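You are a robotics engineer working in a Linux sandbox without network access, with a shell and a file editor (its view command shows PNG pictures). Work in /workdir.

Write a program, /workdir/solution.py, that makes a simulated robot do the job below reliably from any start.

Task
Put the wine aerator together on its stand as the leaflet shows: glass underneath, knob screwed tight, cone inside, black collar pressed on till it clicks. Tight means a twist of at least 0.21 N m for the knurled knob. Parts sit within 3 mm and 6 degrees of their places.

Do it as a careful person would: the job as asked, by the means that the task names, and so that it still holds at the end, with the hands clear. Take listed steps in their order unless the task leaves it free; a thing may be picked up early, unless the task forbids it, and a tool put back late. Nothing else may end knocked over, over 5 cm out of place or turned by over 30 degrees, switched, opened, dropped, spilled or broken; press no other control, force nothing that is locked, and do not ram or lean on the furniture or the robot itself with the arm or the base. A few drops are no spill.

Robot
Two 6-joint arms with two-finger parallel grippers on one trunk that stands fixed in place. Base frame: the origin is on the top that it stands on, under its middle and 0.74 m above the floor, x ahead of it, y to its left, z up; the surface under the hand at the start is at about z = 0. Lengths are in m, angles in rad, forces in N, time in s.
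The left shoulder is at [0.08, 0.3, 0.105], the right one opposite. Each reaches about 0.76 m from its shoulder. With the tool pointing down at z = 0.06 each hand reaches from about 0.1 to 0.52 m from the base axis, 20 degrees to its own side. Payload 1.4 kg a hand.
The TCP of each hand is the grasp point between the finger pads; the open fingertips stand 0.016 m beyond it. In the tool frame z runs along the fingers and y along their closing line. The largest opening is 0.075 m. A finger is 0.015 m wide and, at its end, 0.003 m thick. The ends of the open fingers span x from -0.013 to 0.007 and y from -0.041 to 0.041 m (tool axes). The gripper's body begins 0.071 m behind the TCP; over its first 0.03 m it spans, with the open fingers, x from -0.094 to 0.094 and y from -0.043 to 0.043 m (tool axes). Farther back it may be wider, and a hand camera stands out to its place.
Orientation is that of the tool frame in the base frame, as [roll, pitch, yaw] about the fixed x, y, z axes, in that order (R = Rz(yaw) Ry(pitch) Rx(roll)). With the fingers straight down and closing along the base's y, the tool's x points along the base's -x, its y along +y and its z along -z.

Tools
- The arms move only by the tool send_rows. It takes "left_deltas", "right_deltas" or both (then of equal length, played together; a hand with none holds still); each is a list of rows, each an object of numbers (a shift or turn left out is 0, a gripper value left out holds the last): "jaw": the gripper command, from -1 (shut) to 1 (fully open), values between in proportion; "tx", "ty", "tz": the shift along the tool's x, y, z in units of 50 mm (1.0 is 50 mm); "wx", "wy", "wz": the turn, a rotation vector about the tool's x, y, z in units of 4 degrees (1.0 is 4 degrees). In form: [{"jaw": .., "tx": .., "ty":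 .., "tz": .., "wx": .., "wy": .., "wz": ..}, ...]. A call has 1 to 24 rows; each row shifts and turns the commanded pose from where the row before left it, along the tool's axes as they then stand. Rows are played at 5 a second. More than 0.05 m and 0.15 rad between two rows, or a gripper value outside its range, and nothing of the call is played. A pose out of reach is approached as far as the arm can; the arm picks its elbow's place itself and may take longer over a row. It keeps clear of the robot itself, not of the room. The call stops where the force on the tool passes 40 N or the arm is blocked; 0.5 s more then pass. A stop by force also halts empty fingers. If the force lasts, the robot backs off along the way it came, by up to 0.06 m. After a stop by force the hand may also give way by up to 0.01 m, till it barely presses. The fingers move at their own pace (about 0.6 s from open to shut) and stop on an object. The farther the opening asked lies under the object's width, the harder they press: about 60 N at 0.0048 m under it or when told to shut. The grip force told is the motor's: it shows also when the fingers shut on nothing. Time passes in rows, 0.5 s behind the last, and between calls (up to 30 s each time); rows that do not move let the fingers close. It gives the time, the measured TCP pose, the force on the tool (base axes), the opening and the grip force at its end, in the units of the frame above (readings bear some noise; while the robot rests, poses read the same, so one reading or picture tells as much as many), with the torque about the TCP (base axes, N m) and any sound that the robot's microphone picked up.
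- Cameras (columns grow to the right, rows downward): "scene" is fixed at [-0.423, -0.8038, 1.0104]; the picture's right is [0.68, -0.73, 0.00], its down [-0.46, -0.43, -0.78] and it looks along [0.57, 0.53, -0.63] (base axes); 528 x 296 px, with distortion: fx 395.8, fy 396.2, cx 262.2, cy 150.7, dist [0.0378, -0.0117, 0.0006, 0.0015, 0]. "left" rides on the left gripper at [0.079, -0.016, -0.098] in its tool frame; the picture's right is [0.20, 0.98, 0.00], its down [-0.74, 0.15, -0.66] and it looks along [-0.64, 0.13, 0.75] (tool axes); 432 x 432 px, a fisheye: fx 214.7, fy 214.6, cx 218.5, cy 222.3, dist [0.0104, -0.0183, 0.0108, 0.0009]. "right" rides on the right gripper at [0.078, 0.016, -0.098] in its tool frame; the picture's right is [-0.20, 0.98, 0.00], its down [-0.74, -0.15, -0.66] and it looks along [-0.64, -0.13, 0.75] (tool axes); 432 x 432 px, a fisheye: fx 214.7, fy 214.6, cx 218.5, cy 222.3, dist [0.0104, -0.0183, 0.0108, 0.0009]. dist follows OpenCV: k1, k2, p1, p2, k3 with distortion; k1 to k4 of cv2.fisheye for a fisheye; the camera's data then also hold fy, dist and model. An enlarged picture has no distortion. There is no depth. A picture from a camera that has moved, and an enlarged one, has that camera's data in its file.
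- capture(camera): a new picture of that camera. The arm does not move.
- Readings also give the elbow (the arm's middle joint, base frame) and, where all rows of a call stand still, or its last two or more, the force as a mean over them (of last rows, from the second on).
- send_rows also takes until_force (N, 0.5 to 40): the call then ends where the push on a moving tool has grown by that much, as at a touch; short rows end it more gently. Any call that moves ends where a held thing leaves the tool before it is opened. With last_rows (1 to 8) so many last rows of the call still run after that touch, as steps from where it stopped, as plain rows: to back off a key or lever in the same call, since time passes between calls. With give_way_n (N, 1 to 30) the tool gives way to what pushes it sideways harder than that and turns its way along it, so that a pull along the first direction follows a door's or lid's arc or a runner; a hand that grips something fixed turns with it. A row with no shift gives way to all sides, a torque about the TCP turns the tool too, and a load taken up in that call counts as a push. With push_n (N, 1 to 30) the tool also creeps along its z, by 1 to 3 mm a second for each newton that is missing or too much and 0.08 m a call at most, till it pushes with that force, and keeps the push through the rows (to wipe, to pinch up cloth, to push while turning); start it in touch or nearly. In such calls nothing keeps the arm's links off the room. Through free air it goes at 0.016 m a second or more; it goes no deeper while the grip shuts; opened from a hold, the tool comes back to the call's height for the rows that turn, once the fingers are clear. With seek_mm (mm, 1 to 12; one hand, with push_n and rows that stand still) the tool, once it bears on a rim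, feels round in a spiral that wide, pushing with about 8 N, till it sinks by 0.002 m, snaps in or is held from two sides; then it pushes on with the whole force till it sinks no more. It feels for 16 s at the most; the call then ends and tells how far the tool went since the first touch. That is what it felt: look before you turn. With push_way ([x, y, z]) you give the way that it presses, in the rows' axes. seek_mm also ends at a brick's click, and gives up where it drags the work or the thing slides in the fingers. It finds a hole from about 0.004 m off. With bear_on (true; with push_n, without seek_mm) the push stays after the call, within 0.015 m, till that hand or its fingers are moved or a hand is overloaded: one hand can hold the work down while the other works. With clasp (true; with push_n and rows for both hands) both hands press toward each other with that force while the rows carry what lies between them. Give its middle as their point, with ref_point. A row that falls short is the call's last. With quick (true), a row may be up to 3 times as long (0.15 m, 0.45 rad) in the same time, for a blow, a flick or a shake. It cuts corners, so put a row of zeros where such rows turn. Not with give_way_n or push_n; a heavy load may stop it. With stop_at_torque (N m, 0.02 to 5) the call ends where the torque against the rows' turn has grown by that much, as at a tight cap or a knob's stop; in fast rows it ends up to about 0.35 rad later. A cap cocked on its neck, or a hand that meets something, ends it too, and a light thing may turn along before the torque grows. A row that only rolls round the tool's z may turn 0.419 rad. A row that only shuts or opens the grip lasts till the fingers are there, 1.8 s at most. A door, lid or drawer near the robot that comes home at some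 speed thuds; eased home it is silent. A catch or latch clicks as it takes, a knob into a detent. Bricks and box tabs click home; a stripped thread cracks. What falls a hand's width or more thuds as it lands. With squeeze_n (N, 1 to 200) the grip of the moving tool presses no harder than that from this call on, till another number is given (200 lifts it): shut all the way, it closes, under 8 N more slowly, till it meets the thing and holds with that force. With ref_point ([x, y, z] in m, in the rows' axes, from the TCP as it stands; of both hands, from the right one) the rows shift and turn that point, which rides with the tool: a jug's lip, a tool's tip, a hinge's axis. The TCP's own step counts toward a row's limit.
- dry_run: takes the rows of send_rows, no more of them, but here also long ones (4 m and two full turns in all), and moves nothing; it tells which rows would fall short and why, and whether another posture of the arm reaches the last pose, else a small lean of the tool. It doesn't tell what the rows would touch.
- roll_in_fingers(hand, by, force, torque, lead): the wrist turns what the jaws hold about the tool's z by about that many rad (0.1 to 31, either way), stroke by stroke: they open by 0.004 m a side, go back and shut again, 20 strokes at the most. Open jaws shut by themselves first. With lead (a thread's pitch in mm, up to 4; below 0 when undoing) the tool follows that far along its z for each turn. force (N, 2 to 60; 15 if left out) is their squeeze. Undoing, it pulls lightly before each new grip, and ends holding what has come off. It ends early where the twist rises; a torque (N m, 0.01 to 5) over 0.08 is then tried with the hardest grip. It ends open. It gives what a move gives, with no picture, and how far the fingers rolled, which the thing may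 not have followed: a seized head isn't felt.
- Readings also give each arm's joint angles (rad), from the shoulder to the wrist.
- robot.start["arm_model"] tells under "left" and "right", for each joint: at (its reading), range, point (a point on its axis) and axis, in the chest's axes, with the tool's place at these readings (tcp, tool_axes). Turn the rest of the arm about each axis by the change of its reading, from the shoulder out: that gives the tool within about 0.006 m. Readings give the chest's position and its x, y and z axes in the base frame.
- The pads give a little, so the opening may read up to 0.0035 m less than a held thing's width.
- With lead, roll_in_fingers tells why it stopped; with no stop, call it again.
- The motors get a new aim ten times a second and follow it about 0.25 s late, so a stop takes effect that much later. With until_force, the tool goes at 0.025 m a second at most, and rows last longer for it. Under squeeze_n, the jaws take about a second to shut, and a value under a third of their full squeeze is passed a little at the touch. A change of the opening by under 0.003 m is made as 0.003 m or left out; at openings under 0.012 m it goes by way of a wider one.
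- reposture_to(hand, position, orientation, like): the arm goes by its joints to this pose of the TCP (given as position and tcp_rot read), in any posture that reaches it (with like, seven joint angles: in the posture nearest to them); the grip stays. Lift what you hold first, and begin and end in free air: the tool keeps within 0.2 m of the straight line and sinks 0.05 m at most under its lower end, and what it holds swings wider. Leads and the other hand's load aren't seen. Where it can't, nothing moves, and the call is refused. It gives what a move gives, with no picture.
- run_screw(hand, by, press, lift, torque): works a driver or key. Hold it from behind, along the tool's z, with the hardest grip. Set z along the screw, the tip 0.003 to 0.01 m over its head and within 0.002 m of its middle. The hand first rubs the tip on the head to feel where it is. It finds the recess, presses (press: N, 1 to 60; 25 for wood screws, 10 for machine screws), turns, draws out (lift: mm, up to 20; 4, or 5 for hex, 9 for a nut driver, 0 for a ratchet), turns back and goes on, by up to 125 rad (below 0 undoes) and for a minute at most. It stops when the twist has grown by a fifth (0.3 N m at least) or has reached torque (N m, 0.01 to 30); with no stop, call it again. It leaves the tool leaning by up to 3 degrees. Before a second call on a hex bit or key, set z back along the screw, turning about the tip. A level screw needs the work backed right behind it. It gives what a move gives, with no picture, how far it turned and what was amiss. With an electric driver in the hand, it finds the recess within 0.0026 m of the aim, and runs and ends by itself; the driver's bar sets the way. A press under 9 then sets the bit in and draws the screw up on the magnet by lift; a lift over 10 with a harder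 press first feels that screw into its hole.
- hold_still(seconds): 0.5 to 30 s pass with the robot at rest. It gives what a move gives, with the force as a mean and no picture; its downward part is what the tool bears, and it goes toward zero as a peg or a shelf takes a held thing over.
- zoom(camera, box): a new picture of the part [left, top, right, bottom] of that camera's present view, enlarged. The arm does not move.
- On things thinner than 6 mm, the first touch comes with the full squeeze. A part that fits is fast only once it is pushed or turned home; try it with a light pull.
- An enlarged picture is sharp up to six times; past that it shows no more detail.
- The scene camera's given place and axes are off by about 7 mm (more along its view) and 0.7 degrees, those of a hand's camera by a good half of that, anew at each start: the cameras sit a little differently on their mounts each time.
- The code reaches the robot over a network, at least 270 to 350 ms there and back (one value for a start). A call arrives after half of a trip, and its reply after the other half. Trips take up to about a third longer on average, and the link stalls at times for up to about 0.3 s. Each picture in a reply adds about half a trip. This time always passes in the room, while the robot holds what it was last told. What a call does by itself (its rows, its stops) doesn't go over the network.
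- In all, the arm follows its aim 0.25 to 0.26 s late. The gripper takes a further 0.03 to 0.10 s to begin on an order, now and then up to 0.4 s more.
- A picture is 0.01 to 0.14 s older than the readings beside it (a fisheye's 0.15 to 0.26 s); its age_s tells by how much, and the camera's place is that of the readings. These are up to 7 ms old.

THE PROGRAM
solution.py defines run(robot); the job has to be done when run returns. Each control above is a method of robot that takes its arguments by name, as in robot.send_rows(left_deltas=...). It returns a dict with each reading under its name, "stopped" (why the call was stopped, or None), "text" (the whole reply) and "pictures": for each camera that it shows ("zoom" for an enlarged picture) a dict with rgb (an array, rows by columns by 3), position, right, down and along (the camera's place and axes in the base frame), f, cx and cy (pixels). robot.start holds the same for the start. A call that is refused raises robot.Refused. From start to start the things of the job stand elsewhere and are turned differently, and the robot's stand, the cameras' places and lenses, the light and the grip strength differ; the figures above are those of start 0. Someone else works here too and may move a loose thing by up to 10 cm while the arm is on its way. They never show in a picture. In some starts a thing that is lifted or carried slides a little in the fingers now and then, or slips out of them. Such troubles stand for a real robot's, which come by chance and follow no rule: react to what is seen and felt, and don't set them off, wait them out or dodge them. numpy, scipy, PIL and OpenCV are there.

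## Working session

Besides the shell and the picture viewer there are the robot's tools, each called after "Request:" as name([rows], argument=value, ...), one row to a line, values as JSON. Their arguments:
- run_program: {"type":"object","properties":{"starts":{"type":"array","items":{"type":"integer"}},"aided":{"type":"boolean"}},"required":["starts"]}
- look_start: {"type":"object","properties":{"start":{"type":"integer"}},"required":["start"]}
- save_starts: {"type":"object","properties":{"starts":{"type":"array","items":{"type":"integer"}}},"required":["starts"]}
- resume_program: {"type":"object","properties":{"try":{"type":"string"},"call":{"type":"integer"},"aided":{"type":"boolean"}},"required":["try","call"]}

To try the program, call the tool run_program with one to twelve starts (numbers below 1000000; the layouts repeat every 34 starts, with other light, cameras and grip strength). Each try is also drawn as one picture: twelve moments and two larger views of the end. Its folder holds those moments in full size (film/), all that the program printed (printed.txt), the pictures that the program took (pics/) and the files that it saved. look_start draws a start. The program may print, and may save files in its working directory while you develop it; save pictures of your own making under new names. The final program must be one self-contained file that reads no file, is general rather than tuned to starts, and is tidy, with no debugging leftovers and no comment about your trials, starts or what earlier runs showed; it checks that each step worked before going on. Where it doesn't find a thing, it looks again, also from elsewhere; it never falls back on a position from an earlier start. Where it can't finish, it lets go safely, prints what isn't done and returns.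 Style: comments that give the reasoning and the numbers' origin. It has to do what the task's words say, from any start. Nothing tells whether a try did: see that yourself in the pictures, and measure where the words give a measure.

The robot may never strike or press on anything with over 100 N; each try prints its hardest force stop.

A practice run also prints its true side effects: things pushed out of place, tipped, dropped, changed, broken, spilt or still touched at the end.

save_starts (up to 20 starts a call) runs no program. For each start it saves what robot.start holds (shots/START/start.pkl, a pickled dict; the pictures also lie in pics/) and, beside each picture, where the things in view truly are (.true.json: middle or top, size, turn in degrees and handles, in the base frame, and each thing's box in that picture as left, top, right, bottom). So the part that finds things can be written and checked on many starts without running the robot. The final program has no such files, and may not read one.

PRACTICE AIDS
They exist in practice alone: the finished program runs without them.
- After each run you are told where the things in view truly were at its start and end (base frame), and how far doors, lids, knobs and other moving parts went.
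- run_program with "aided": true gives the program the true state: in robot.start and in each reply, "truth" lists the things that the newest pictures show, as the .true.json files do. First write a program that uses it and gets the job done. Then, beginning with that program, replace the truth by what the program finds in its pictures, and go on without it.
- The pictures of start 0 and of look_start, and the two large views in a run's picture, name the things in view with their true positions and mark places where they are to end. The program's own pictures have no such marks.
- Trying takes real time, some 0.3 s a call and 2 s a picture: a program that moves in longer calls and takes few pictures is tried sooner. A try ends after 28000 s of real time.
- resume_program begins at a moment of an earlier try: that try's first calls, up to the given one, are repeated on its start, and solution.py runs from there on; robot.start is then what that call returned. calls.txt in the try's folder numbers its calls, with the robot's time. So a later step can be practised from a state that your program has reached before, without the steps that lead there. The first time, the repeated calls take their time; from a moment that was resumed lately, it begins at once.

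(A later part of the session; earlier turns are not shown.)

```bash
cd /workdir && cat src/kin.py src/body.py; cat st.py fv.py
```

```text
import collections
import contextlib
import copy
import dataclasses
import functools
import itertools
import re

import cv2
import numpy as np
from scipy.sparse.csgraph import dijkstra
from scipy.spatial import ConvexHull, cKDTree
from scipy.spatial.transform import Rotation

UP = np.array([0.0, 0.0, 1.0])

def unit(v):
    v = np.asarray(v, float)
    return v / np.maximum(np.linalg.norm(v, axis=-1, keepdims=True), 1e-12)

def rot(v):
    return Rotation.from_rotvec(v).as_matrix()

def rotvec(R):
    return Rotation.from_matrix(R).as_rotvec()

def pose(R=np.eye(3), p=(0, 0, 0)):
    R, p = np.asarray(R, float), np.asarray(p, float)
    T = np.zeros(np.broadcast_shapes(R.shape[:-2], p.shape[:-1]) + (4, 4))
    T[..., :3, :3], T[..., :3, 3], T[..., 3, 3] = R, p, 1
    return T

def inv(T):
    Rt = np.swapaxes(T[..., :3, :3], -1, -2)
    return pose(Rt, -(Rt @ T[..., :3, 3:])[..., 0])

def apply(T, P):
    return np.asarray(P) @ np.swapaxes(T[..., :3, :3], -1, -2) + (T[:3, 3] if T.ndim == 2 else T[..., None, :3, 3])

def turn(axis, a):
    a = np.asarray(a, float)
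    i, j = (axis + 1) % 3, (axis + 2) % 3
    T = np.zeros(a.shape + (4, 4))
    T[..., axis, axis] = T[..., 3, 3] = 1
    T[..., i, i] = T[..., j, j] = np.cos(a)
    T[..., j, i] = np.sin(a)
    T[..., i, j] = -np.sin(a)
    return T

def shift(x=0.0, y=0.0, z=0.0):
    return pose(p=(x, y, z))

SIDE = {"left": 1, "right": -1}
OTHER = {"left": "right", "right": "left"}
UPPER, FORE, FORE_UP, WRIST = 0.264, 0.245, 0.06, 0.0739
TCP_OFF = np.array([0.044, 0.0, 0.1662])
Q_LOW = np.array([-2.583, -1.536, 0.035, -1.536, -1.536, -2.059])
Q_HIGH = np.array([3.019, 2.059, 3.054, 1.536, 1.536, 2.059])

def links(hand, q):
    q = np.asarray(q, float)
    s = SIDE[hand]
    a = shift(0.06, 0.3 * s, 0.105) @ turn(2, -s * q[..., 0]) @ shift(0.02) @ turn(1, q[..., 1])
    b = a @ shift(z=UPPER) @ turn(1, q[..., 2])
    c = b @ shift(-FORE_UP, 0, FORE) @ turn(1, q[..., 3])
    d = c @ shift(z=WRIST) @ turn(0, -s * q[..., 4])
    e = d @ turn(2, -s * q[..., 5]) @ pose(p=TCP_OFF)
    return a, b, c, d, e

def fk(hand, q):
    return links(hand, q)[-1]

def ik(hand, T):
    s = SIDE[hand]
    R = T[..., :3, :3]
    w = T[..., :3, 3] - R @ TCP_OFF - [0.06, 0.3 * s, 0.105]
    yaw = np.arctan2(w[..., 1], w[..., 0])
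    R = turn(2, -yaw)[..., :3, :3] @ R
    side = -np.arcsin(np.clip(R[..., 1, 2], -1, 1))
    pitch = np.arctan2(R[..., 0, 2], R[..., 2, 2]) % (2 * np.pi)
    roll = np.arctan2(R[..., 1, 0], R[..., 1, 1])
    r = np.hypot(w[..., 0], w[..., 1]) - 0.02 - WRIST * np.sin(pitch)
    z = w[..., 2] - WRIST * np.cos(pitch)
    fore = np.hypot(FORE, FORE_UP)
    c = (r * r + z * z - UPPER ** 2 - fore ** 2) / (2 * UPPER * fore)
    bend = np.arccos(np.clip(c, -1, 0.98))
    q1 = np.arctan2(r, z) - np.arctan2(fore * np.sin(bend), UPPER + fore * np.cos(bend))
    q2 = bend + np.arctan2(FORE_UP, FORE)
    q = np.stack([-s * yaw, q1, q2, pitch - q1 - q2, -s * side, -s * roll], -1)
    margin = np.minimum(q - Q_LOW, Q_HIGH - q).min(-1)
    return q, np.minimum(margin, np.where(c < 0.98, bend - 0.35, 0.83 - c))

def read_pose(r, hand):
    return pose(Rotation.from_euler("xyz", r[hand + "_tcp_rot"]).as_matrix(), r[hand + "_position"])

def read_joints(r, hand):
    return np.array(r[hand + "_joint angles"])[[0, 1, 3, 4, 5, 6]] - [0, 0, 0, 0, np.pi / 2, 0]

def padded(P, margin):
    return (P[:, None] + margin * np.vstack([np.eye(3), -np.eye(3)])).reshape(-1, 3)

def skew(p):
    return np.cross(np.eye(3), p)

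def joint_twists(hand, q):
    a, b, c, d, _ = links(hand, q)
    s = SIDE[hand]
    axes = np.array([-s * UP, a[:3, 1], b[:3, 1], c[:3, 1], -s * d[:3, 0], -s * d[:3, 2]])
    points = np.array([[0.06, 0.3 * s, 0], a[:3, 3], b[:3, 3], c[:3, 3], d[:3, 3], d[:3, 3]])
    return np.c_[np.cross(points, axes), axes].T

def own_twists(T):
    R = T[:3, :3]
    return np.block([[R, skew(T[:3, 3]) @ R], [np.zeros((3, 3)), R]])

def about(p):
    return np.block([[np.eye(3), -skew(p)], [np.zeros((3, 3)), np.eye(3)]])

def between(A, B):
    return np.r_[B[:3, 3] - A[:3, 3], rotvec(B[:3, :3] @ A[:3, :3].T)]

def line(A, B, step, angle=0.1):
    d = between(A, B)
    n = int(max(1, np.ceil(np.linalg.norm(d[:3]) / step), np.ceil(np.linalg.norm(d[3:]) / angle)))
    u = np.arange(1, n + 1)[:, None] / n
    return pose(rot(u * d[3:]) @ A[:3, :3], A[:3, 3] + u * d[:3])

class Hull:
    """A convex solid given by its corners in mm, with those of its edges that show well."""

    def __init__(self, points, lines=()):
        self.points, self.lines = np.array(points) / 1000, np.array(lines).reshape(-1, 2, 3) / 1000
        self.planes = np.unique(ConvexHull(self.points).equations.round(6), axis=0)

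    def distance(self, P):
        return (P @ self.planes[:, :3].T + self.planes[:, 3]).max(-1)

    def edges(self, eye, step):
        return np.vstack([np.zeros((0, 7))] + [edge_points(a, b, step, 1) for a, b in self.lines])

    def corners(self):
        return np.array([self.points.min(0), self.points.max(0)])


class Balls:
    """A rough stand-in for a part of the robot."""
    clear = False

    def __init__(self, centres, radii):
        self.centres, self.radii = centres, radii

    def distance(self, P):
        square = (P * P).sum(-1)[..., None] - 2 * P @ self.centres.T + (self.centres ** 2).sum(1)
        return (np.sqrt(np.maximum(square, 0)) - self.radii).min(-1)

    def hides(self, P, eye, slack):
        way, to = unit(P - eye), self.centres - eye
        along = way @ to.T
        near = (to * to).sum(1) - along ** 2 < (self.radii + slack) ** 2
        return (near & (along > 0) & (along < np.linalg.norm(P - eye, axis=1)[:, None])).any(1)


def chain(a, b, n):
    return np.linspace(a, b, n) / 1000


# A finger in tool axes, y counted from its inner face: a wedge for the tip and one for the root.
TIP = [(5.4, 0, 16), (6.8, 2.4, 16), (-4.3, 0, 16), (-4.3, 2.4, 16), (7.2, 0.4, -15), (8, 7.3, -15), (-30.7, 0.8, -15), (-30.7, 5, -15)]
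ROOT = TIP[4:] + [(7, 2.9, -50), (7.7, 22.3, -50), (-62, 2, -41), (-62, 12, -45), (-92, 2, -48), (-92, 22, -66), (7, 22, -66), (7, 2, -66), (-92, 2, -66)]
FINGER_EDGES = [((5.4, -0.1, 16), (7.2, 0.4, -15)), ((7.2, 0.4, -15), (7, 2.9, -50)), ((6.8, 2.4, 16), (7.4, 4.6, 0)),
                ((7.4, 4.6, 0), (8, 7.3, -15)), ((8, 7.3, -15), (7.7, 22.3, -50)), ((-4.3, -0.4, 16), (-42, 1.3, -28.2)),
                ((5.4, -0.1, 16), (6.8, 2.4, 16)), ((5.4, -0.1, 16), (-4.3, -0.4, 16))]
PALM = [(x, y, z) for x in (-94, 7) for y in (-43, 43) for z in (-66, -101)]


@functools.lru_cache(64)
def gripper(opening_mm, clear=False):
    def placed(points, side):
        return (np.array(points) + [0, opening_mm / 2, 0]) * [1, side, 1]

    tips = [Hull(placed(TIP, side), placed(FINGER_EDGES, side)) for side in (1, -1)]
    return Shape(*tips, *[Hull(placed(ROOT, side)) for side in (1, -1)], Hull(PALM), clear=clear)


def balls(*groups):
    """Rows of x, y, z, radius, and the air that is to be left round the ball."""
    return np.vstack([np.c_[points, np.full(len(points), r / 1000), np.full(len(points), air / 1000)] for points, r, air in groups])


FINGER_BALLS = balls((chain((4.5, 1.5, 14.5), (-3, 1.5, 14.5), 2), 1.8, 1.5),
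                     (chain((4.5, 2.5, 7), (4, 4, -15), 4), 3.3, 1.5), (chain((-8, 2, 7), (-27, 3, -15), 4), 2.8, 1.5),
                     (chain((1, 7, -26), (-2, 12, -55), 3), 9, 3), (chain((-35, 5, -28), (-83, 12, -57), 5), 9, 4),
                     (chain((-25, 10, -45), (-55, 12, -57), 2), 12, 3))
HAND_BALLS = balls(*[(chain((-8, y, -83), (-78, y, -83), 4), 20, 6) for y in (-27, 0, 27)],
                   (chain((-44, 0, -110), (-44, 0, -200), 4), 35, 10), (chain((0, 0, -118), (55, 0, -112), 3), 16, 6))
CAMERA_BALL = {hand: balls((chain((83, -20 * s, -108), (0, 0, 0), 1), 20, 8)) for hand, s in SIDE.items()}
UPPER_BALLS = balls((chain((0, 0, 90), (0, 0, 264), 5), 42, 15))
FORE_BALLS = balls((chain((-60, 0, 40), (-60, 0, 245), 6), 36, 15))
WRIST_BALLS = balls((chain((-50, 0, 74), (0, 0, 74), 2), 36, 12))
FOOT_BALLS = {hand: balls((chain((60, 300 * s, 15), (60, 300 * s, 55), 2), 45, 0), (chain((80, 300 * s, 105), (0, 0, 0), 1), 52, 0))
              for hand, s in SIDE.items()}
MAST_BALLS = balls((chain((0, 0, 10), (0, 0, 45), 2), 58, 0), (chain((0, 0, 80), (-135, 0, 540), 16), 28, 0),
                   (chain((-135, 0, 570), (-135, 0, 680), 4), 30, 0), (chain((-80, -30, 700), (-80, 30, 700), 2), 60, 0))


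def guard_distance(P):
    """How far points are from the arms' feet and shoulders, as large as the robot's own guard takes them to be."""
    P = np.stack([P[..., 0], abs(P[..., 1]) - 0.3, P[..., 2]], -1)
    foot = np.linalg.norm(np.maximum(abs(P - [0.055, 0, 0]) - [0.045, 0.11, 0.064], 0), axis=-1)
    return np.minimum(foot, np.linalg.norm(P - [0.08, 0, 0.105], axis=-1) - 0.066)


def arm_balls(hand, q, opening, load=None):
    """Centres, radii and wanted air of the balls that cover an arm; load holds more of them in tool axes."""
    a, b, c, _, e = links(hand, q)
    finger = FINGER_BALLS + [0, opening / 2, 0, 0, 0]
    tool = np.vstack([finger, finger * [1, -1, 1, 1, 1], HAND_BALLS, CAMERA_BALL[hand]] + ([] if load is None else [load]))
    groups = ((a, UPPER_BALLS), (b, FORE_BALLS), (c, WRIST_BALLS), (e, tool))
    table = np.vstack([g for _, g in groups])
    return np.concatenate([apply(T, g[:, :3]) for T, g in groups], -2), table[:, 3], table[:, 4]
"""st.py run: per start and part: number of tries at the rim (f = first step heights), time"""
import re,sys,glob,collections
for p in sorted(glob.glob('runs/%s_*/log.txt'%sys.argv[1]),key=lambda p:int(p.split('start')[1].split('/')[0])):
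    n=collections.Counter(); u=collections.Counter(); prev=None; last=''; st=0; tw=[]; pr=0
    for l in open(p):
        m=re.search(r'(line up|down) (\w+)',l)
        if m:
            if m[1]=='down' and prev!=('down',m[2]): n[m[2]]+=1
            if m[1]=='line up': u[m[2]]+=1
            prev=(m[1],m[2])
        if ' stroke ' in l: st+=1; last=l.split('stroke')[1].strip()
        if ' press ' in l: pr=l.split('press')[1].split()[0]
    print(p.split('/')[1][4:],' '.join('%s %d/%d'%(k[:4],n[k],u[k]) for k in n),'| strokes',st,last,'| press',pr)
"""fv.py run idx... : overlays of recorded fits (green = fit, magenta = prior)"""
from dev import *
import glob
def fits(run): return pickle.load(open(f'runs/{run}/fits.pkl','rb'))
def view_of(run,f):
    v=View.__new__(View); v.__dict__.update(f['view'])
    p=pic_files(run).get(f['call']) if v.model!='fisheye' or pic_files(run).get(f['call'],'').endswith(v.camera+'.png') else None
    v.rgb=cv2.imread(p or f'runs/{run}/pics/000_{v.camera}.png')[:,:,::-1].copy(); return v
@functools.cache
def pic_files(run):
    calls=[int(l.split()[0]) for l in open(f'runs/{run}/calls.txt') if l.split()[-1] in ('zoom','capture')]
    files=sorted((p for p in glob.glob(f'runs/{run}/pics/*.png') if '/000_' not in p),key=lambda p:int(p.split('/')[-1].split('_')[0]))
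    return dict(zip(calls[::-1],files[::-1]))
def screens_of(f):
    o=[(SHAPES[k],T,-.0003) for k,T in f['things'].items() if k!=f['name']]
    return o+[(gripper(round(op*1000)),T,.0006) for T,op,q in f['hands'].values()]
if __name__=='__main__':
    ims=[];lab=[];run=None;plain=False;cols=4;size=400
    for a in sys.argv[1:]:
        if '_start' in a: run=a; F=fits(run); continue
        if a[0]=='c': cols=int(a[1:]); size=1560//cols; continue
        plain=a[0]=='p'; f=F[int(a.lstrip('p'))]; v=view_of(run,f); s=SHAPES[f['name']]
        ims.append(overlay(v,[] if plain else [(s,f['T'])]+([(s,f['T0'])] if f['q']<.18 or f['m']>15 else []),2,.6,screens_of(f))); lab.append('%s %s %s q%.2f'%(run[4:],a,f['name'],f['q']))
    sheet(ims,'tmp/a.png',cols,size,labels=lab)
```

```bash
cd /workdir && python st.py 042; python st.py 040; grep -v "^      fit" runs/042_start35/log.txt | grep -n -i "stroke\|MOVED\|Trouble\|step\|DONE" | cut -c1-150 | tail -90
```

```text
start24 dish 1/3 glas 1/5 colu 1/3 arm 1/3 knob 1/3 body 1/3 cone 1/1 coll 1/3 siev 1/2 | strokes 22 True 145.5 -37 0.39 | press 24
start25 dish 1/3 glas 1/3 colu 1/4 arm 1/2 knob 1/2 body 1/5 cone 1/1 coll 1/4 siev 1/2 | strokes 23 True 145.9 33 0.34 | press 20
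start26 dish 1/3 glas 3/17 colu 1/4 arm 1/2 knob 19/39 body 1/1 | strokes 22 True 145.9 -47 0.34 | press 0
start27 dish 1/5 glas 1/8 colu 1/4 arm 1/3 knob 1/4 body 1/3 cone 1/3 coll 1/3 siev 1/1 | strokes 23 True 146.3 23 0.4 | press 12
start28 dish 1/2 glas 1/5 colu 1/2 arm 1/4 knob 1/2 body 1/2 cone 1/1 coll 1/5 siev 1/1 | strokes 22 True 146.4 -37 0.37 | press 16
start29 dish 1/1 glas 1/4 colu 1/6 arm 1/2 knob 1/2 body 1/2 cone 1/3 coll 1/4 siev 1/4 | strokes 24 True 145.7 43 0.43 | press 16
start30 dish 1/4 glas 1/5 colu 1/1 arm 1/5 knob 1/4 body 1/1 cone 1/2 coll 1/3 siev 1/4 | strokes 22 True 146.3 -37 0.43 | press 16
start31 dish 1/1 glas 2/6 colu 1/5 arm 1/3 knob 1/4 body 1/2 cone 1/2 coll 1/3 siev 1/3 | strokes 22 True 145.1 -37 0.34 | press 16
start32 dish 1/2 glas 1/5 colu 1/4 arm 1/3 knob 1/5 body 1/2 cone 1/3 coll 1/4 siev 1/1 | strokes 23 True 145.5 43 0.32 | press 12
start33 dish 1/2 glas 1/4 colu 1/6 arm 1/3 knob 1/5 body 1/1 cone 1/1 coll 1/3 siev 1/1 | strokes 23 True 145.4 43 0.34 | press 20
start35 dish 1/2 glas 1/5 colu 1/5 arm 1/3 knob 1/2 body 1/1 cone 1/2 coll 1/2 siev 1/2 | strokes 39 True 145.9 3 0.32 | press 16
start47 dish 1/1 glas 1/2 | strokes 0  | press 0
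start12 dish 1/3 glas 1/3 colu 1/3 arm 1/2 knob 1/3 body 1/4 cone 1/2 coll 1/3 siev 1/3 | strokes 23 True 145.6 43 0.35 | press 20
start13  | strokes 0  | press 0
start14 dish 1/2 glas 1/3 colu 1/1 arm 1/3 knob 1/2 body 1/1 cone 1/1 coll 1/2 siev 1/2 | strokes 23 True 146.4 13 0.37 | press 16
start15 dish 1/3 glas 1/3 colu 1/4 arm 1/5 knob 1/3 body 1/3 cone 1/2 coll 2/8 siev 1/3 | strokes 23 True 146.0 33 0.32 | press 12
start16 dish 1/3 glas 1/1 colu 1/4 arm 1/3 knob 1/2 body 1/2 cone 1/1 coll 1/2 siev 1/2 | strokes 22 True 146.0 -47 0.38 | press 12
start17 dish 1/2 glas 2/4 colu 1/5 arm 1/2 knob 3/7 body 1/1 cone 1/4 coll 1/4 siev 1/1 | strokes 22 True 146.2 -47 0.49 | press 20
start18 dish 1/1 glas 1/3 colu 1/3 arm 1/5 knob 1/3 body 1/1 cone 1/2 coll 1/4 siev 1/4 | strokes 24 True 145.7 23 0.33 | press 12
start19 dish 1/1 glas 1/2 colu 1/4 arm 1/5 knob 1/2 body 1/3 cone 1/2 coll 1/3 siev 1/2 | strokes 22 True 146.3 -37 0.35 | press 24
start20 dish 1/2 glas 2/7 colu 1/3 arm 1/2 knob 1/1 body 1/2 cone 1/2 coll 1/6 siev 1/2 | strokes 22 True 145.4 -37 0.35 | press 24
start21 dish 1/3 glas 1/1 colu 1/4 arm 1/3 knob 1/1 body 1/1 cone 1/1 coll 1/2 siev 1/2 | strokes 22 True 146.5 -37 0.4 | press 20
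start22 dish 1/1 glas 2/2 colu 1/2 arm 1/4 knob 1/3 body 1/3 cone 1/1 coll 1/5 siev 1/2 | strokes 22 True 145.5 -37 0.35 | press 12
start23 dish 1/6 glas 1/2 | strokes 0  | press 0
85:   MOVED 252 column [0.142, -0.001, 0.01] -> [0.144, 0.002, 0.01] 144.0 -129.0 tilt 90
86:   MOVED 262 column [0.579, -0.138, 0.08] -> [0.577, -0.135, 0.08] -36.0 -36.0 tilt 0
112:404  812s cpu 106 stroke False 153.0 -30 0.04
113:413  835s cpu 108 stroke False 152.8 -30 0.04
114:   MOVED 421 base [0.215, -0.221, 0.03] -> [0.211, -0.22, 0.03] 54.0 51.0 tilt 0
115:   MOVED 421 column [0.186, -0.261, 0.1] -> [0.18, -0.258, 0.1] -126.0 -129.0 tilt 1
116:   MOVED 421 arm [0.215, -0.221, 0.157] -> [0.211, -0.22, 0.157] 54.0 51.0 tilt 2
117:422  858s cpu 110 stroke False 152.5 -30 0.05
118:431  881s cpu 111 stroke False 152.4 -30 0.01
119:440  906s cpu 114 stroke False 151.5 -30 0.03
120:   MOVED 448 base [0.209, -0.219, 0.03] -> [0.205, -0.218, 0.03] 50.0 47.0 tilt 0
121:   MOVED 448 column [0.177, -0.258, 0.1] -> [0.172, -0.255, 0.1] -130.0 -133.0 tilt 1
122:   MOVED 448 arm [0.209, -0.22, 0.157] -> [0.206, -0.218, 0.157] 50.0 47.0 tilt 2
123:449  928s cpu 115 stroke False 152.0 -30 0.03
124:458  952s cpu 117 stroke False 151.8 -30 0.01
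125:467  975s cpu 119 stroke False 151.6 -30 0.0
126:476  998s cpu 121 stroke False 151.3 -30 0.0
127:485 1021s cpu 123 stroke False 151.1 -30 -0.03
128:493 1041s cpu 125 stroke False 150.8 -30 0.04
129:501 1061s cpu 127 stroke False 150.7 -30 0.0
130:510 1084s cpu 129 stroke False 150.5 -30 0.08
131:519 1107s cpu 130 stroke False 150.2 -30 0.0
132:527 1127s cpu 132 stroke False 150.1 -30 0.04
133:536 1151s cpu 134 stroke False 149.8 -30 0.04
134:545 1174s cpu 135 stroke False 149.6 -30 -0.04
135:554 1197s cpu 137 stroke False 149.4 -30 0.01
136:563 1220s cpu 139 stroke False 149.2 -30 0.03
137:572 1244s cpu 141 stroke False 149.0 -30 0.03
138:581 1268s cpu 143 stroke False 148.8 -30 -0.01
139:590 1291s cpu 145 stroke False 148.5 -30 0.02
140:599 1314s cpu 147 stroke False 148.4 -30 0.04
141:607 1334s cpu 148 stroke False 148.2 -30 0.01
142:616 1357s cpu 150 stroke False 148.0 -30 0.02
143:624 1377s cpu 152 stroke False 147.8 -30 0.06
144:633 1401s cpu 154 stroke False 147.6 -30 0.03
145:641 1420s cpu 156 stroke False 147.4 -30 0.01
146:650 1444s cpu 158 stroke False 147.2 -30 0.03
147:658 1464s cpu 160 stroke False 147.0 -30 -0.04
148:667 1488s cpu 162 stroke False 146.8 -30 -0.01
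149:676 1511s cpu 164 stroke False 146.5 -30 0.06
150:684 1532s cpu 166    step 20 0.01 [0.7, -0.2, 7.9]
151:685 1535s cpu 166    step 10 -0.02 [-0.8, 3.7, 4.4]
152:686 1539s cpu 166    step 0 0.03 [-0.1, -0.3, 8.2]
153:687 1543s cpu 166    step -10 -0.04 [-0.4, 0.5, 6.3]
154:688 1547s cpu 166    step -20 -0.03 [-1.7, 0.7, 5.7]
155:689 1551s cpu 166    step -30 0.03 [-1.4, 1.4, 6.0]
156:690 1554s cpu 166 stroke True 146.1 -27 0.03
157:698 1574s cpu 168    step 20 -0.03 [-0.6, 0.8, 7.8]
158:699 1578s cpu 168    step 10 -0.01 [0.3, -0.7, 8.7]
159:700 1581s cpu 168    step 0 0.02 [0.2, 2.0, 7.0]
160:701 1585s cpu 168    step -10 0.01 [-1.5, 3.0, 5.7]
161:702 1589s cpu 168    step -20 -0.04 [0.3, -0.6, 8.1]
162:703 1593s cpu 168    step -30 0.04 [0.5, -3.3, 8.1]
163:704 1597s cpu 168 stroke True 145.4 -27 0.04
164:712 1616s cpu 170    step 20 0.01 [-0.6, -2.0, 7.9]
165:713 1620s cpu 170    step 10 0.01 [-0.8, 2.9, 4.9]
166:714 1624s cpu 170    step 0 -0.02 [-0.2, -0.6, 7.0]
167:715 1628s cpu 170    step -10 -0.01 [-0.5, 1.7, 6.2]
168:716 1631s cpu 170    step -20 0.02 [-1.0, 2.2, 4.5]
169:717 1635s cpu 170    step -30 -0.03 [1.2, -1.4, 7.3]
170:718 1639s cpu 170 stroke True 145.4 -27 0.02
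171:726 1659s cpu 172    step 20 0.04 [-1.4, 0.6, 6.3]
172:727 1662s cpu 172    step 10 -0.05 [0.2, -1.6, 7.3]
173:728 1666s cpu 172    step 0 0.03 [-1.3, 0.9, 4.4]
174:729 1670s cpu 172    step -10 -0.01 [0.9, -2.1, 7.3]
175:730 1674s cpu 172    step -20 -0.01 [-0.7, 2.0, 5.8]
176:731 1678s cpu 172    step -30 0.01 [1.2, -3.0, 7.0]
177:732 1682s cpu 172 stroke True 145.2 -27 0.04
178:740 1702s cpu 174    step 20 0.08 [0.5, 1.0, 8.3]
179:741 1706s cpu 174    step 10 0.01 [-1.4, 2.7, 7.5]
180:742 1709s cpu 174    step 0 -0.01 [-1.6, 3.7, 6.5]
181:743 1713s cpu 174    step -10 0.01 [-2.6, 6.4, 4.3]
182:744 1717s cpu 174    step -20 0.18 [0.2, -1.3, 9.8]
183:747 1722s cpu 174 stroke True 145.0 -17 0.18
184:754 1741s cpu 176    step 20 0.19 [-1.5, 1.5, 6.3]
185:757 1746s cpu 177    step 10 0.24 [-1.7, 0.9, 6.1]
186:760 1752s cpu 177    step 0 0.22 [-2.3, 2.5, 6.5]
187:763 1757s cpu 178    step -10 0.26 [-1.3, 1.0, 7.9]
188:766 1762s cpu 178    step -20 0.21 [-1.2, 3.0, 5.4]
189:769 1768s cpu 179    step -30 0.26 [1.2, -0.3, 8.1]
190:772 1773s cpu 179 stroke True 146.1 -27 0.26
191:780 1792s cpu 181    step 20 0.26 [-0.2, -2.0, 9.7]
192:783 1798s cpu 182    step 10 0.27 [-1.2, 0.1, 9.7]
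193:786 1803s cpu 182    step 0 0.32 [-2.5, 0.0, 9.5]
194:789 1808s cpu 183 stroke True 145.9 3 0.32
229:954 2193s cpu 207 DONE 9 []
```

```bash
cd /workdir && awk '/^ ?39[0-9] /,/^ ?45[0-9] /' runs/042_start35/log.txt | cut -c1-170 | head -90
```

```text
(no output)
```

```bash
cd /workdir && grep -n "@39[0-9] \|@4[0-5][0-9] \|^39[0-9] \|^4[0-5][0-9] \|MOVED 4\|TEXT 4" runs/042_start35/log.txt | cut -c1-170 | head -90
```

```text
392:      fit280@390 left knob q=0.35 m=1.1 n=495 move [-1.2 -0.   0.5  0.1  0.  -0.2] vs truth [-19.  -0.  -0.]
393:      fit281@392 left knob q=0.37 m=0.6 n=542 move [-0.1  0.3  0.6 -0.4 -0.  -0.1] vs truth [-18.   0.  -0.]
394:      fit282@394 left knob q=0.31 m=0.7 n=639 move [-0.3  0.1  0.4 -0.1  0.  -0. ] vs truth [-18.   0.  -0.]
395:      fit283@396 left knob q=0.30 m=2.6 n=644 move [ 0.8  0.3  0.1 -0.  -0.   0.1] vs truth [-17.   0.  -1.]
396:      fit284@396 left knob q=0.30 m=0.0 n=644 move [ 0.8  0.3  0.1 -0.   0.   0.2] vs truth [-17.   0.  -1.]
397:      fit285@398 left knob q=0.29 m=0.5 n=290 move [-0.  -0.4  0.1  0.3 -0.   0. ] vs truth [-18.  -0.  -0.]
398:      fit286@398 left knob q=0.33 m=0.0 n=290 move [-0.  -0.8  0.1  0.6  0.   0.1] vs truth [-18.  -1.  -0.]
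399:      fit287@398 left arm q=0.33 m=2.1 n=434 move [ 0.1  0.1 -0.7  0.5 -0.3 -1.5] vs truth [-16.  -1.  -0.]
400:      fit288@398 left column q=0.41 m=0.2 n=114 move [-0.2  0.   0.2 -0.   0.1  0. ] vs truth [-19.   0.   0.]
401:      fit289@400 left knob q=0.27 m=0.4 n=245 move [ 1.1 -0.3  0.9 -0.1 -0.2  0.1] vs truth [-17.  -0.   0.]
402:      fit290@400 left knob q=0.32 m=0.1 n=245 move [ 1.2 -0.4  1.1 -0.8 -0.7  0.4] vs truth [-18.  -0.   1.]
403:      fit291@400 left arm q=0.33 m=1.0 n=330 move [-0.3  0.2 -0.2  0.4 -0.3  0.1] vs truth [-17.  -0.  -0.]
404:      fit292@400 left column q=0.39 m=1.7 n=129 move [-0.   0.6  0.1  0.  -0.   0.9] vs truth [-19.   0.   0.]
405:404  812s cpu 106 stroke False 153.0 -30 0.04
406:      fit293@406 left knob q=0.29 m=0.2 n=234 move [-0.2 -0.6 -0.2 -0.1  0.2  0. ] vs truth [-18.  -1.  -1.]
407:      fit294@406 left knob q=0.30 m=0.0 n=234 move [-0.2 -0.7 -0.1 -0.3  0.4  0.1] vs truth [-18.  -1.  -1.]
408:      fit295@406 left arm q=0.27 m=0.6 n=657 move [ 0.   0.4 -0.1  0.1  0.2  0.4] vs truth [-17.   0.  -1.]
409:      fit296@406 left arm q=0.30 m=4.2 n=657 move [-1.1  1.5 -2.8  7.  -5.2  8.1] vs truth [-24.   3.   4.]
410:      fit297@406 left column q=0.32 m=0.2 n=104 move [-0.3  0.1  0.1  0.   0.   0. ] vs truth [-18.  -0.   0.]
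411:      fit298@409 left knob q=0.29 m=0.2 n=251 move [ 1.1  0.   0.4 -0.1 -0.2  0.1] vs truth [-17.  -1.  -0.]
412:      fit299@409 left knob q=0.29 m=0.0 n=251 move [ 0.7  0.2  0.4 -0.2 -0.6  0.1] vs truth [-17.  -1.  -0.]
413:      fit300@409 left arm q=0.32 m=1.6 n=323 move [-0.6  0.1 -0.1  0.2 -0.4 -0.1] vs truth [-17.  -0.  -0.]
414:      fit301@409 left column q=0.52 m=0.2 n=124 move [-0.3  0.  -0.  -0.1  0.   0.2] vs truth [-19.  -0.   0.]
415:413  835s cpu 108 stroke False 152.8 -30 0.04
416:      fit302@415 left knob q=0.29 m=0.6 n=236 move [-2.1 -0.   0.3 -0.1  0.2 -0.3] vs truth [-18.  -1.  -1.]
417:      fit303@415 left knob q=0.30 m=0.1 n=236 move [-2.1  0.1  0.3 -0.4  0.3 -0.5] vs truth [-18.  -1.  -1.]
418:      fit304@415 left arm q=0.26 m=1.0 n=662 move [ 0.2  0.6 -0.1  0.   0.  -0.6] vs truth [-15.  -0.  -1.]
419:      fit305@415 left arm q=0.26 m=0.1 n=662 move [ 0.6  1.3  0.   0.  -0.1 -0.1] vs truth [-15.   1.  -0.]
420:      fit306@415 left column q=0.32 m=0.3 n=113 move [-0.3  0.2  0.2  0.1  0.1 -0. ] vs truth [-17.  -0.   0.]
421:      fit307@418 left knob q=0.28 m=0.1 n=236 move [-0.   0.2  0.2 -0.1 -0.2 -0. ] vs truth [-16.  -0.  -1.]
422:      fit308@418 left knob q=0.33 m=0.0 n=236 move [ 0.   0.2  0.3 -0.7 -0.6 -0. ] vs truth [-16.  -0.  -1.]
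423:      fit309@418 left arm q=0.31 m=0.9 n=341 move [-0.6  0.3 -0.1  0.1 -0.2 -0.2] vs truth [-15.  -0.  -0.]
424:      fit310@418 left column q=0.47 m=0.2 n=129 move [-0.3 -0.1  0.  -0.1  0.1  0. ] vs truth [-17.  -0.   0.]
425:   MOVED 421 base [0.215, -0.221, 0.03] -> [0.211, -0.22, 0.03] 54.0 51.0 tilt 0
426:   MOVED 421 column [0.186, -0.261, 0.1] -> [0.18, -0.258, 0.1] -126.0 -129.0 tilt 1
427:   MOVED 421 arm [0.215, -0.221, 0.157] -> [0.211, -0.22, 0.157] 54.0 51.0 tilt 2
428:422  858s cpu 110 stroke False 152.5 -30 0.05
429:      fit311@424 left knob q=0.24 m=6.4 n=253 move [-6.5  1.5  0.4  0.2  0.3 -0.9] vs truth [-16.  -3.   0.]
430:      fit312@424 left knob q=0.26 m=1.0 n=253 move [-6.3  2.8  0.2  0.2 -0.4 -2. ] vs truth [-16.  -2.   0.]
431:      fit313@424 left arm q=0.27 m=13.6 n=700 move [ 0.8  2.8 -0.4 -0.2  0.  -1.7] vs truth [-9. -0. -1.]
432:      fit314@424 left arm q=0.27 m=0.4 n=700 move [ 1.3  3.4 -0.3 -0.4 -0.5 -1.4] vs truth [-9.  0. -1.]
433:      fit315@424 left column q=0.27 m=0.3 n=115 move [-0.1 -0.3  0.2  0.  -0.   0. ] vs truth [-11.  -3.   0.]
434:      fit316@424 left column q=0.42 m=0.3 n=115 move [ 0.2  0.1  1.5 -0.4 -0.2 -2.3] vs truth [-11.  -2.   2.]
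435:      fit317@427 left knob q=0.31 m=0.5 n=231 move [-1.4 -0.2 -0.2 -0.7  0.  -0.2] vs truth [-13.  -3.   1.]
436:      fit318@427 left arm q=0.31 m=1.5 n=347 move [-0.6 -0.  -0.   0.2  0.1  0.4] vs truth [-11.  -1.   0.]
437:      fit319@427 left column q=0.38 m=0.7 n=132 move [-0.2  0.3  0.1  0.  -0.   0.5] vs truth [-11.  -2.   2.]
438:431  881s cpu 111 stroke False 152.4 -30 0.01
439:      fit320@433 left knob q=0.20 m=0.5 n=242 move [-1.5  0.  -1.6  0.2  0.2 -0.2] vs truth [-10.  -1.  -0.]
440:      fit321@433 left knob q=0.21 m=0.2 n=242 move [-1.6 -0.5 -1.7  1.  -0.8 -0.3] vs truth [-10.  -2.  -0.]
441:      fit322@433 left arm q=0.27 m=1.5 n=665 move [ 0.2 -0.1  0.1  0.4 -0.4  0. ] vs truth [-9. -1.  1.]
442:      fit323@433 left arm q=0.38 m=2.6 n=665 move [ 2.3 -0.6 -2.1  5.8 -5.1  5.8] vs truth [-11.   0.   5.]
443:      fit324@433 left column q=0.11 m=0.6 n=88 move [ 1.1  0.4 -0.4 -0.   0.1  0.3] vs truth [-6. -2.  1.]
444:      fit325@433 left column q=0.36 m=1.1 n=88 move [-2.4  1.6 -1.9  4.6 -2.4 -0.9] vs truth [-13.  -7.  -1.]
445:      fit326@436 left knob q=0.17 m=4.4 n=213 move [ 4.5 11.   4.1 -2.5  0.9  1.2] vs truth [-11.  -2.   3.]
446:      fit327@436 left knob q=0.28 m=2.4 n=213 move [ 3.9 11.   3.8 -3.1  3.   0.2] vs truth [-11.  -2.   3.]
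447:      fit328@436 left arm q=0.18 m=43.0 n=302 move [-0.9  2.7  4.4 -8.6  5.7 -2.6] vs truth [-15.   1.   3.]
448:      fit329@436 left arm q=0.33 m=4.4 n=302 move [-0.8  1.5  4.2 -8.7  7.1 -5.4] vs truth [-12.  -2.   2.]
449:      fit330@436 left column q=0.46 m=4.9 n=116 move [-4.9 -4.   0.7 -2.7  1.6 -0.7] vs truth [-14.   1.   1.]
450:440  906s cpu 114 stroke False 151.5 -30 0.03
451:      fit331@442 left knob q=0.18 m=1.0 n=234 move [ 3.1 -2.2 -1.1 -0.1 -0.1  0.2] vs truth [-11.  -1.  -2.]
452:      fit332@442 left knob q=0.26 m=0.4 n=234 move [ 2.1 -3.2 -0.7 -1.7 -0.2  0.9] vs truth [-12.  -2.  -2.]
453:      fit333@442 left arm q=0.27 m=1.0 n=632 move [-0.3  1.3 -1.  -0.4  0.2 -0.1] vs truth [-11.  -1.  -2.]
454:      fit334@442 left arm q=0.32 m=2.2 n=632 move [ 0.4 -0.5 -3.3  5.3 -4.2  5.5] vs truth [-15.  -1.   2.]
455:      fit335@442 left column q=0.55 m=2.3 n=99 move [ 1.1 -0.9 -0.1  0.2  0.3 -0.1] vs truth [-11.   0.  -0.]
456:      fit336@445 left knob q=0.32 m=0.8 n=230 move [ 1.3  0.7  1.5 -0.4 -0.5  0.1] vs truth [-10.  -1.   1.]
457:      fit337@445 left arm q=0.30 m=1.1 n=317 move [-1.  -0.2 -0.1 -0.1 -0.1 -0.2] vs truth [-13.  -1.  -1.]
458:      fit338@445 left column q=0.46 m=0.8 n=126 move [-0.5 -0.8  0.1 -0.2  0.2  0.4] vs truth [-13.  -1.   0.]
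459:   MOVED 448 base [0.209, -0.219, 0.03] -> [0.205, -0.218, 0.03] 50.0 47.0 tilt 0
460:   MOVED 448 column [0.177, -0.258, 0.1] -> [0.172, -0.255, 0.1] -130.0 -133.0 tilt 1
461:   MOVED 448 arm [0.209, -0.22, 0.157] -> [0.206, -0.218, 0.157] 50.0 47.0 tilt 2
462:449  928s cpu 115 stroke False 152.0 -30 0.03
463:      fit339@451 left knob q=0.21 m=3.5 n=248 move [-4.3  1.7 -0.9  0.5  0.4 -0.6] vs truth [-10.  -3.  -2.]
464:      fit340@451 left knob q=0.23 m=0.6 n=248 move [-4.1  2.7 -1.2  1.3 -0.7 -1.4] vs truth [-10.  -2.  -2.]
465:      fit341@451 left arm q=0.26 m=10.8 n=700 move [ 0.8  2.1 -0.3 -0.1  0.  -1.8] vs truth [-6. -1. -1.]
466:      fit342@451 left arm q=0.17 m=0.1 n=700 move [ 1.2  1.3 -0.6  0.2 -1.   0.2] vs truth [-7. -0. -0.]
467:      fit343@451 left column q=0.47 m=0.4 n=113 move [ 0.3 -0.6  0.1 -0.1 -0.1  0. ] vs truth [-6. -2.  0.]
468:      fit344@454 left knob q=0.29 m=1.7 n=226 move [-3.3  0.4  1.3 -0.  -0.1 -0.4] vs truth [-8. -2.  0.]
469:      fit345@454 left knob q=0.30 m=0.3 n=226 move [-3.5  0.7  1.3 -0.1 -0.3 -0.9] vs truth [-9. -1.  0.]
470:      fit346@454 left arm q=0.29 m=1.2 n=353 move [-0.7  0.5 -0.  -0.2 -0.1 -0.3] vs truth [-7. -0. -1.]
471:      fit347@454 left arm q=0.32 m=0.1 n=353 move [-1.   0.7  0.  -0.3 -0.  -1.4] vs truth [-6. -1. -1.]
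472:      fit348@454 left column q=0.48 m=0.4 n=131 move [-0.4 -0.5  0.  -0.2  0.2 -0. ] vs truth [-7. -1.  0.]
473:458  952s cpu 117 stroke False 151.8 -30 0.01
```

```bash
cd /workdir && grep -v "^      fit" runs/042_start26/log.txt | cut -c1-170 | awk 'NR<60' 
```

```text
  2    0s cpu   1 scan scene ['base', 'dish', 'glass', 'column', 'arm', 'knob', 'body', 'cone', 'collar', 'sieve', 'leaflet']
 22    0s cpu   3 sighted scene leaflet [0.56 0.27] [(0.73, 'leaflet')]
 23    0s cpu   4 sighted scene base [ 0.324 -0.074] [(0.55, 'base'), (0.27, 'base'), (0.2, 'base')]
 24    0s cpu   5 sighted scene base [ 0.324 -0.086] [(0.26, 'base'), (0.54, 'base'), (0.22, 'base')]
 25    0s cpu   6 sighted scene body [ 0.165 -0.131] [(0.6, 'body')]
 26    0s cpu   7 sighted scene arm [0.027 0.12 ] [(0.41, 'arm'), (0.07, 'arm'), (0.15, 'arm')]
 27    0s cpu   7 sighted scene knob [0.418 0.105] [(0.49, 'knob')]
 28    0s cpu   7 sighted scene collar [ 0.417 -0.242] [(0.49, 'collar')]
 29    0s cpu  12 sighted scene column [-0.063  0.142] [(0.09, 'column')]
 30    0s cpu  12 sighted scene column [0.271 0.094] [(0.06, 'column')]
 31    0s cpu  13 sighted scene column [-0.063  0.195] [(0.1, 'column')]
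 32    0s cpu  13 sighted scene dish [-0.093 -0.609] [(0.06, 'dish')]
 33    0s cpu  13 sighted scene sieve [-0.089 -0.603] [(0.05, 'sieve')]
 34    0s cpu  13 sighted scene sieve [0.493 0.576] [(0.04, 'sieve')]
 35    0s cpu  14 sighted scene cone [0.065 0.077] [(0.03, 'cone')]
 36    0s cpu  14 sighted scene cone [0.277 0.095] [(0.05, 'cone')]
 37    0s cpu  14 sighted scene cone [0.496 0.573] [(0.07, 'cone')]
 38    0s cpu  15 sighted scene glass [0.057 0.426] [(0.1, 'glass')]
 39    0s cpu  15 sighted scene glass [ 0.453 -0.197] [(0.03, 'glass')]
 40    0s cpu  15 sighted scene glass [ 0.012 -0.125] [(0.03, 'glass')]
 40    0s cpu  15 scan left ['dish', 'glass', 'column', 'cone', 'sieve']
 47    0s cpu  17 sighted left column [0.452 0.076] [(0.15, 'column')]
 48    0s cpu  17 sighted left column [0.463 0.23 ] [(0.14, 'column')]
 49    0s cpu  17 sighted left column [0.443 0.524] [(0.14, 'column')]
 50    0s cpu  18 sighted left dish [0.38  0.266] [(0.84, 'dish'), (0.39, 'sieve')]
 51    0s cpu  19 sighted left sieve [0.418 0.543] [(0.05, 'sieve')]
 52    0s cpu  19 sighted left sieve [0.381 0.548] [(0.03, 'sieve')]
 53    0s cpu  19 sighted left sieve [0.46  0.543] [(0.05, 'sieve')]
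 54    0s cpu  20 sighted left cone [0.453 0.168] [(0.02, 'cone')]
 55    0s cpu  20 sighted left cone [0.406 0.56 ] [(0.06, 'cone')]
 56    0s cpu  21 sighted left glass [0.349 0.315] [(0.05, 'glass')]
 57    0s cpu  21 sighted left glass [0.42 0.4 ] [(0.01, 'glass')]
 58    0s cpu  21 sighted left glass [0.433 0.309] [(0.09, 'glass')]
 58    0s cpu  21 scan right ['glass', 'column', 'cone', 'sieve']
 67    0s cpu  24 sighted right column [ 0.653 -0.848] [(0.13, 'column')]
 68    0s cpu  24 sighted right column [0.793 0.126] [(0.05, 'column')]
 69    0s cpu  25 sighted right column [ 0.561 -0.709] [(0.16, 'column'), (0.15, 'column'), (0.14, 'column')]
 70    0s cpu  26 sighted right sieve [ 0.362 -0.407] [(0.42, 'sieve'), (0.12, 'dish')]
 71    0s cpu  26 sighted right cone [ 0.583 -0.75 ] [(0.05, 'cone')]
 72    0s cpu  26 sighted right cone [0.781 0.034] [(0.04, 'cone')]
 73    0s cpu  27 sighted right cone [ 0.613 -0.78 ] [(0.06, 'cone')]
 74    0s cpu  27 sighted right glass [ 0.563 -0.274] [(0.13, 'glass')]
 75    0s cpu  28 sighted right glass [ 0.628 -0.644] [(0.03, 'glass')]
 76    0s cpu  28 sighted right glass [ 0.453 -0.346] [(0.01, 'glass')]
 79   76s cpu  29 scan scene ['glass', 'column', 'cone']
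 99   76s cpu  35 sighted scene column [-0.063  0.098] [(0.09, 'column')]
100   76s cpu  36 sighted scene column [-0.063  0.151] [(0.09, 'column')]
101   76s cpu  36 sighted scene column [0.161 0.562] [(0.1, 'column')]
102   76s cpu  36 sighted scene cone [-0.077 -0.603] [(0.08, 'cone')]
103   76s cpu  37 sighted scene cone [0.259 0.228] [(0.04, 'cone')]
104   76s cpu  37 sighted scene cone [0.526 0.573] [(0.05, 'cone')]
105   76s cpu  37 sighted scene glass [ 0.57  -0.274] [(0.19, 'glass')]
106   76s cpu  37 sighted scene glass [ 0.42 -0.32] [(0.0, 'glass')]
107   76s cpu  38 sighted scene glass [0.096 0.089] [(0.05, 'glass')]
107   76s cpu  38 scan left ['column', 'cone']
121   76s cpu  41 sighted left column [-0.067 -0.25 ] [(0.18, 'column'), (0.17, 'column'), (0.16, 'column')]
122   76s cpu  41 sighted left column [-0.212 -0.264] [(0.14, 'column')]
123   76s cpu  42 sighted left column [-0.044 -0.457] [(0.1, 'column')]
124   76s cpu  42 sighted left cone [-0.085 -0.237] [(0.06, 'cone')]
```

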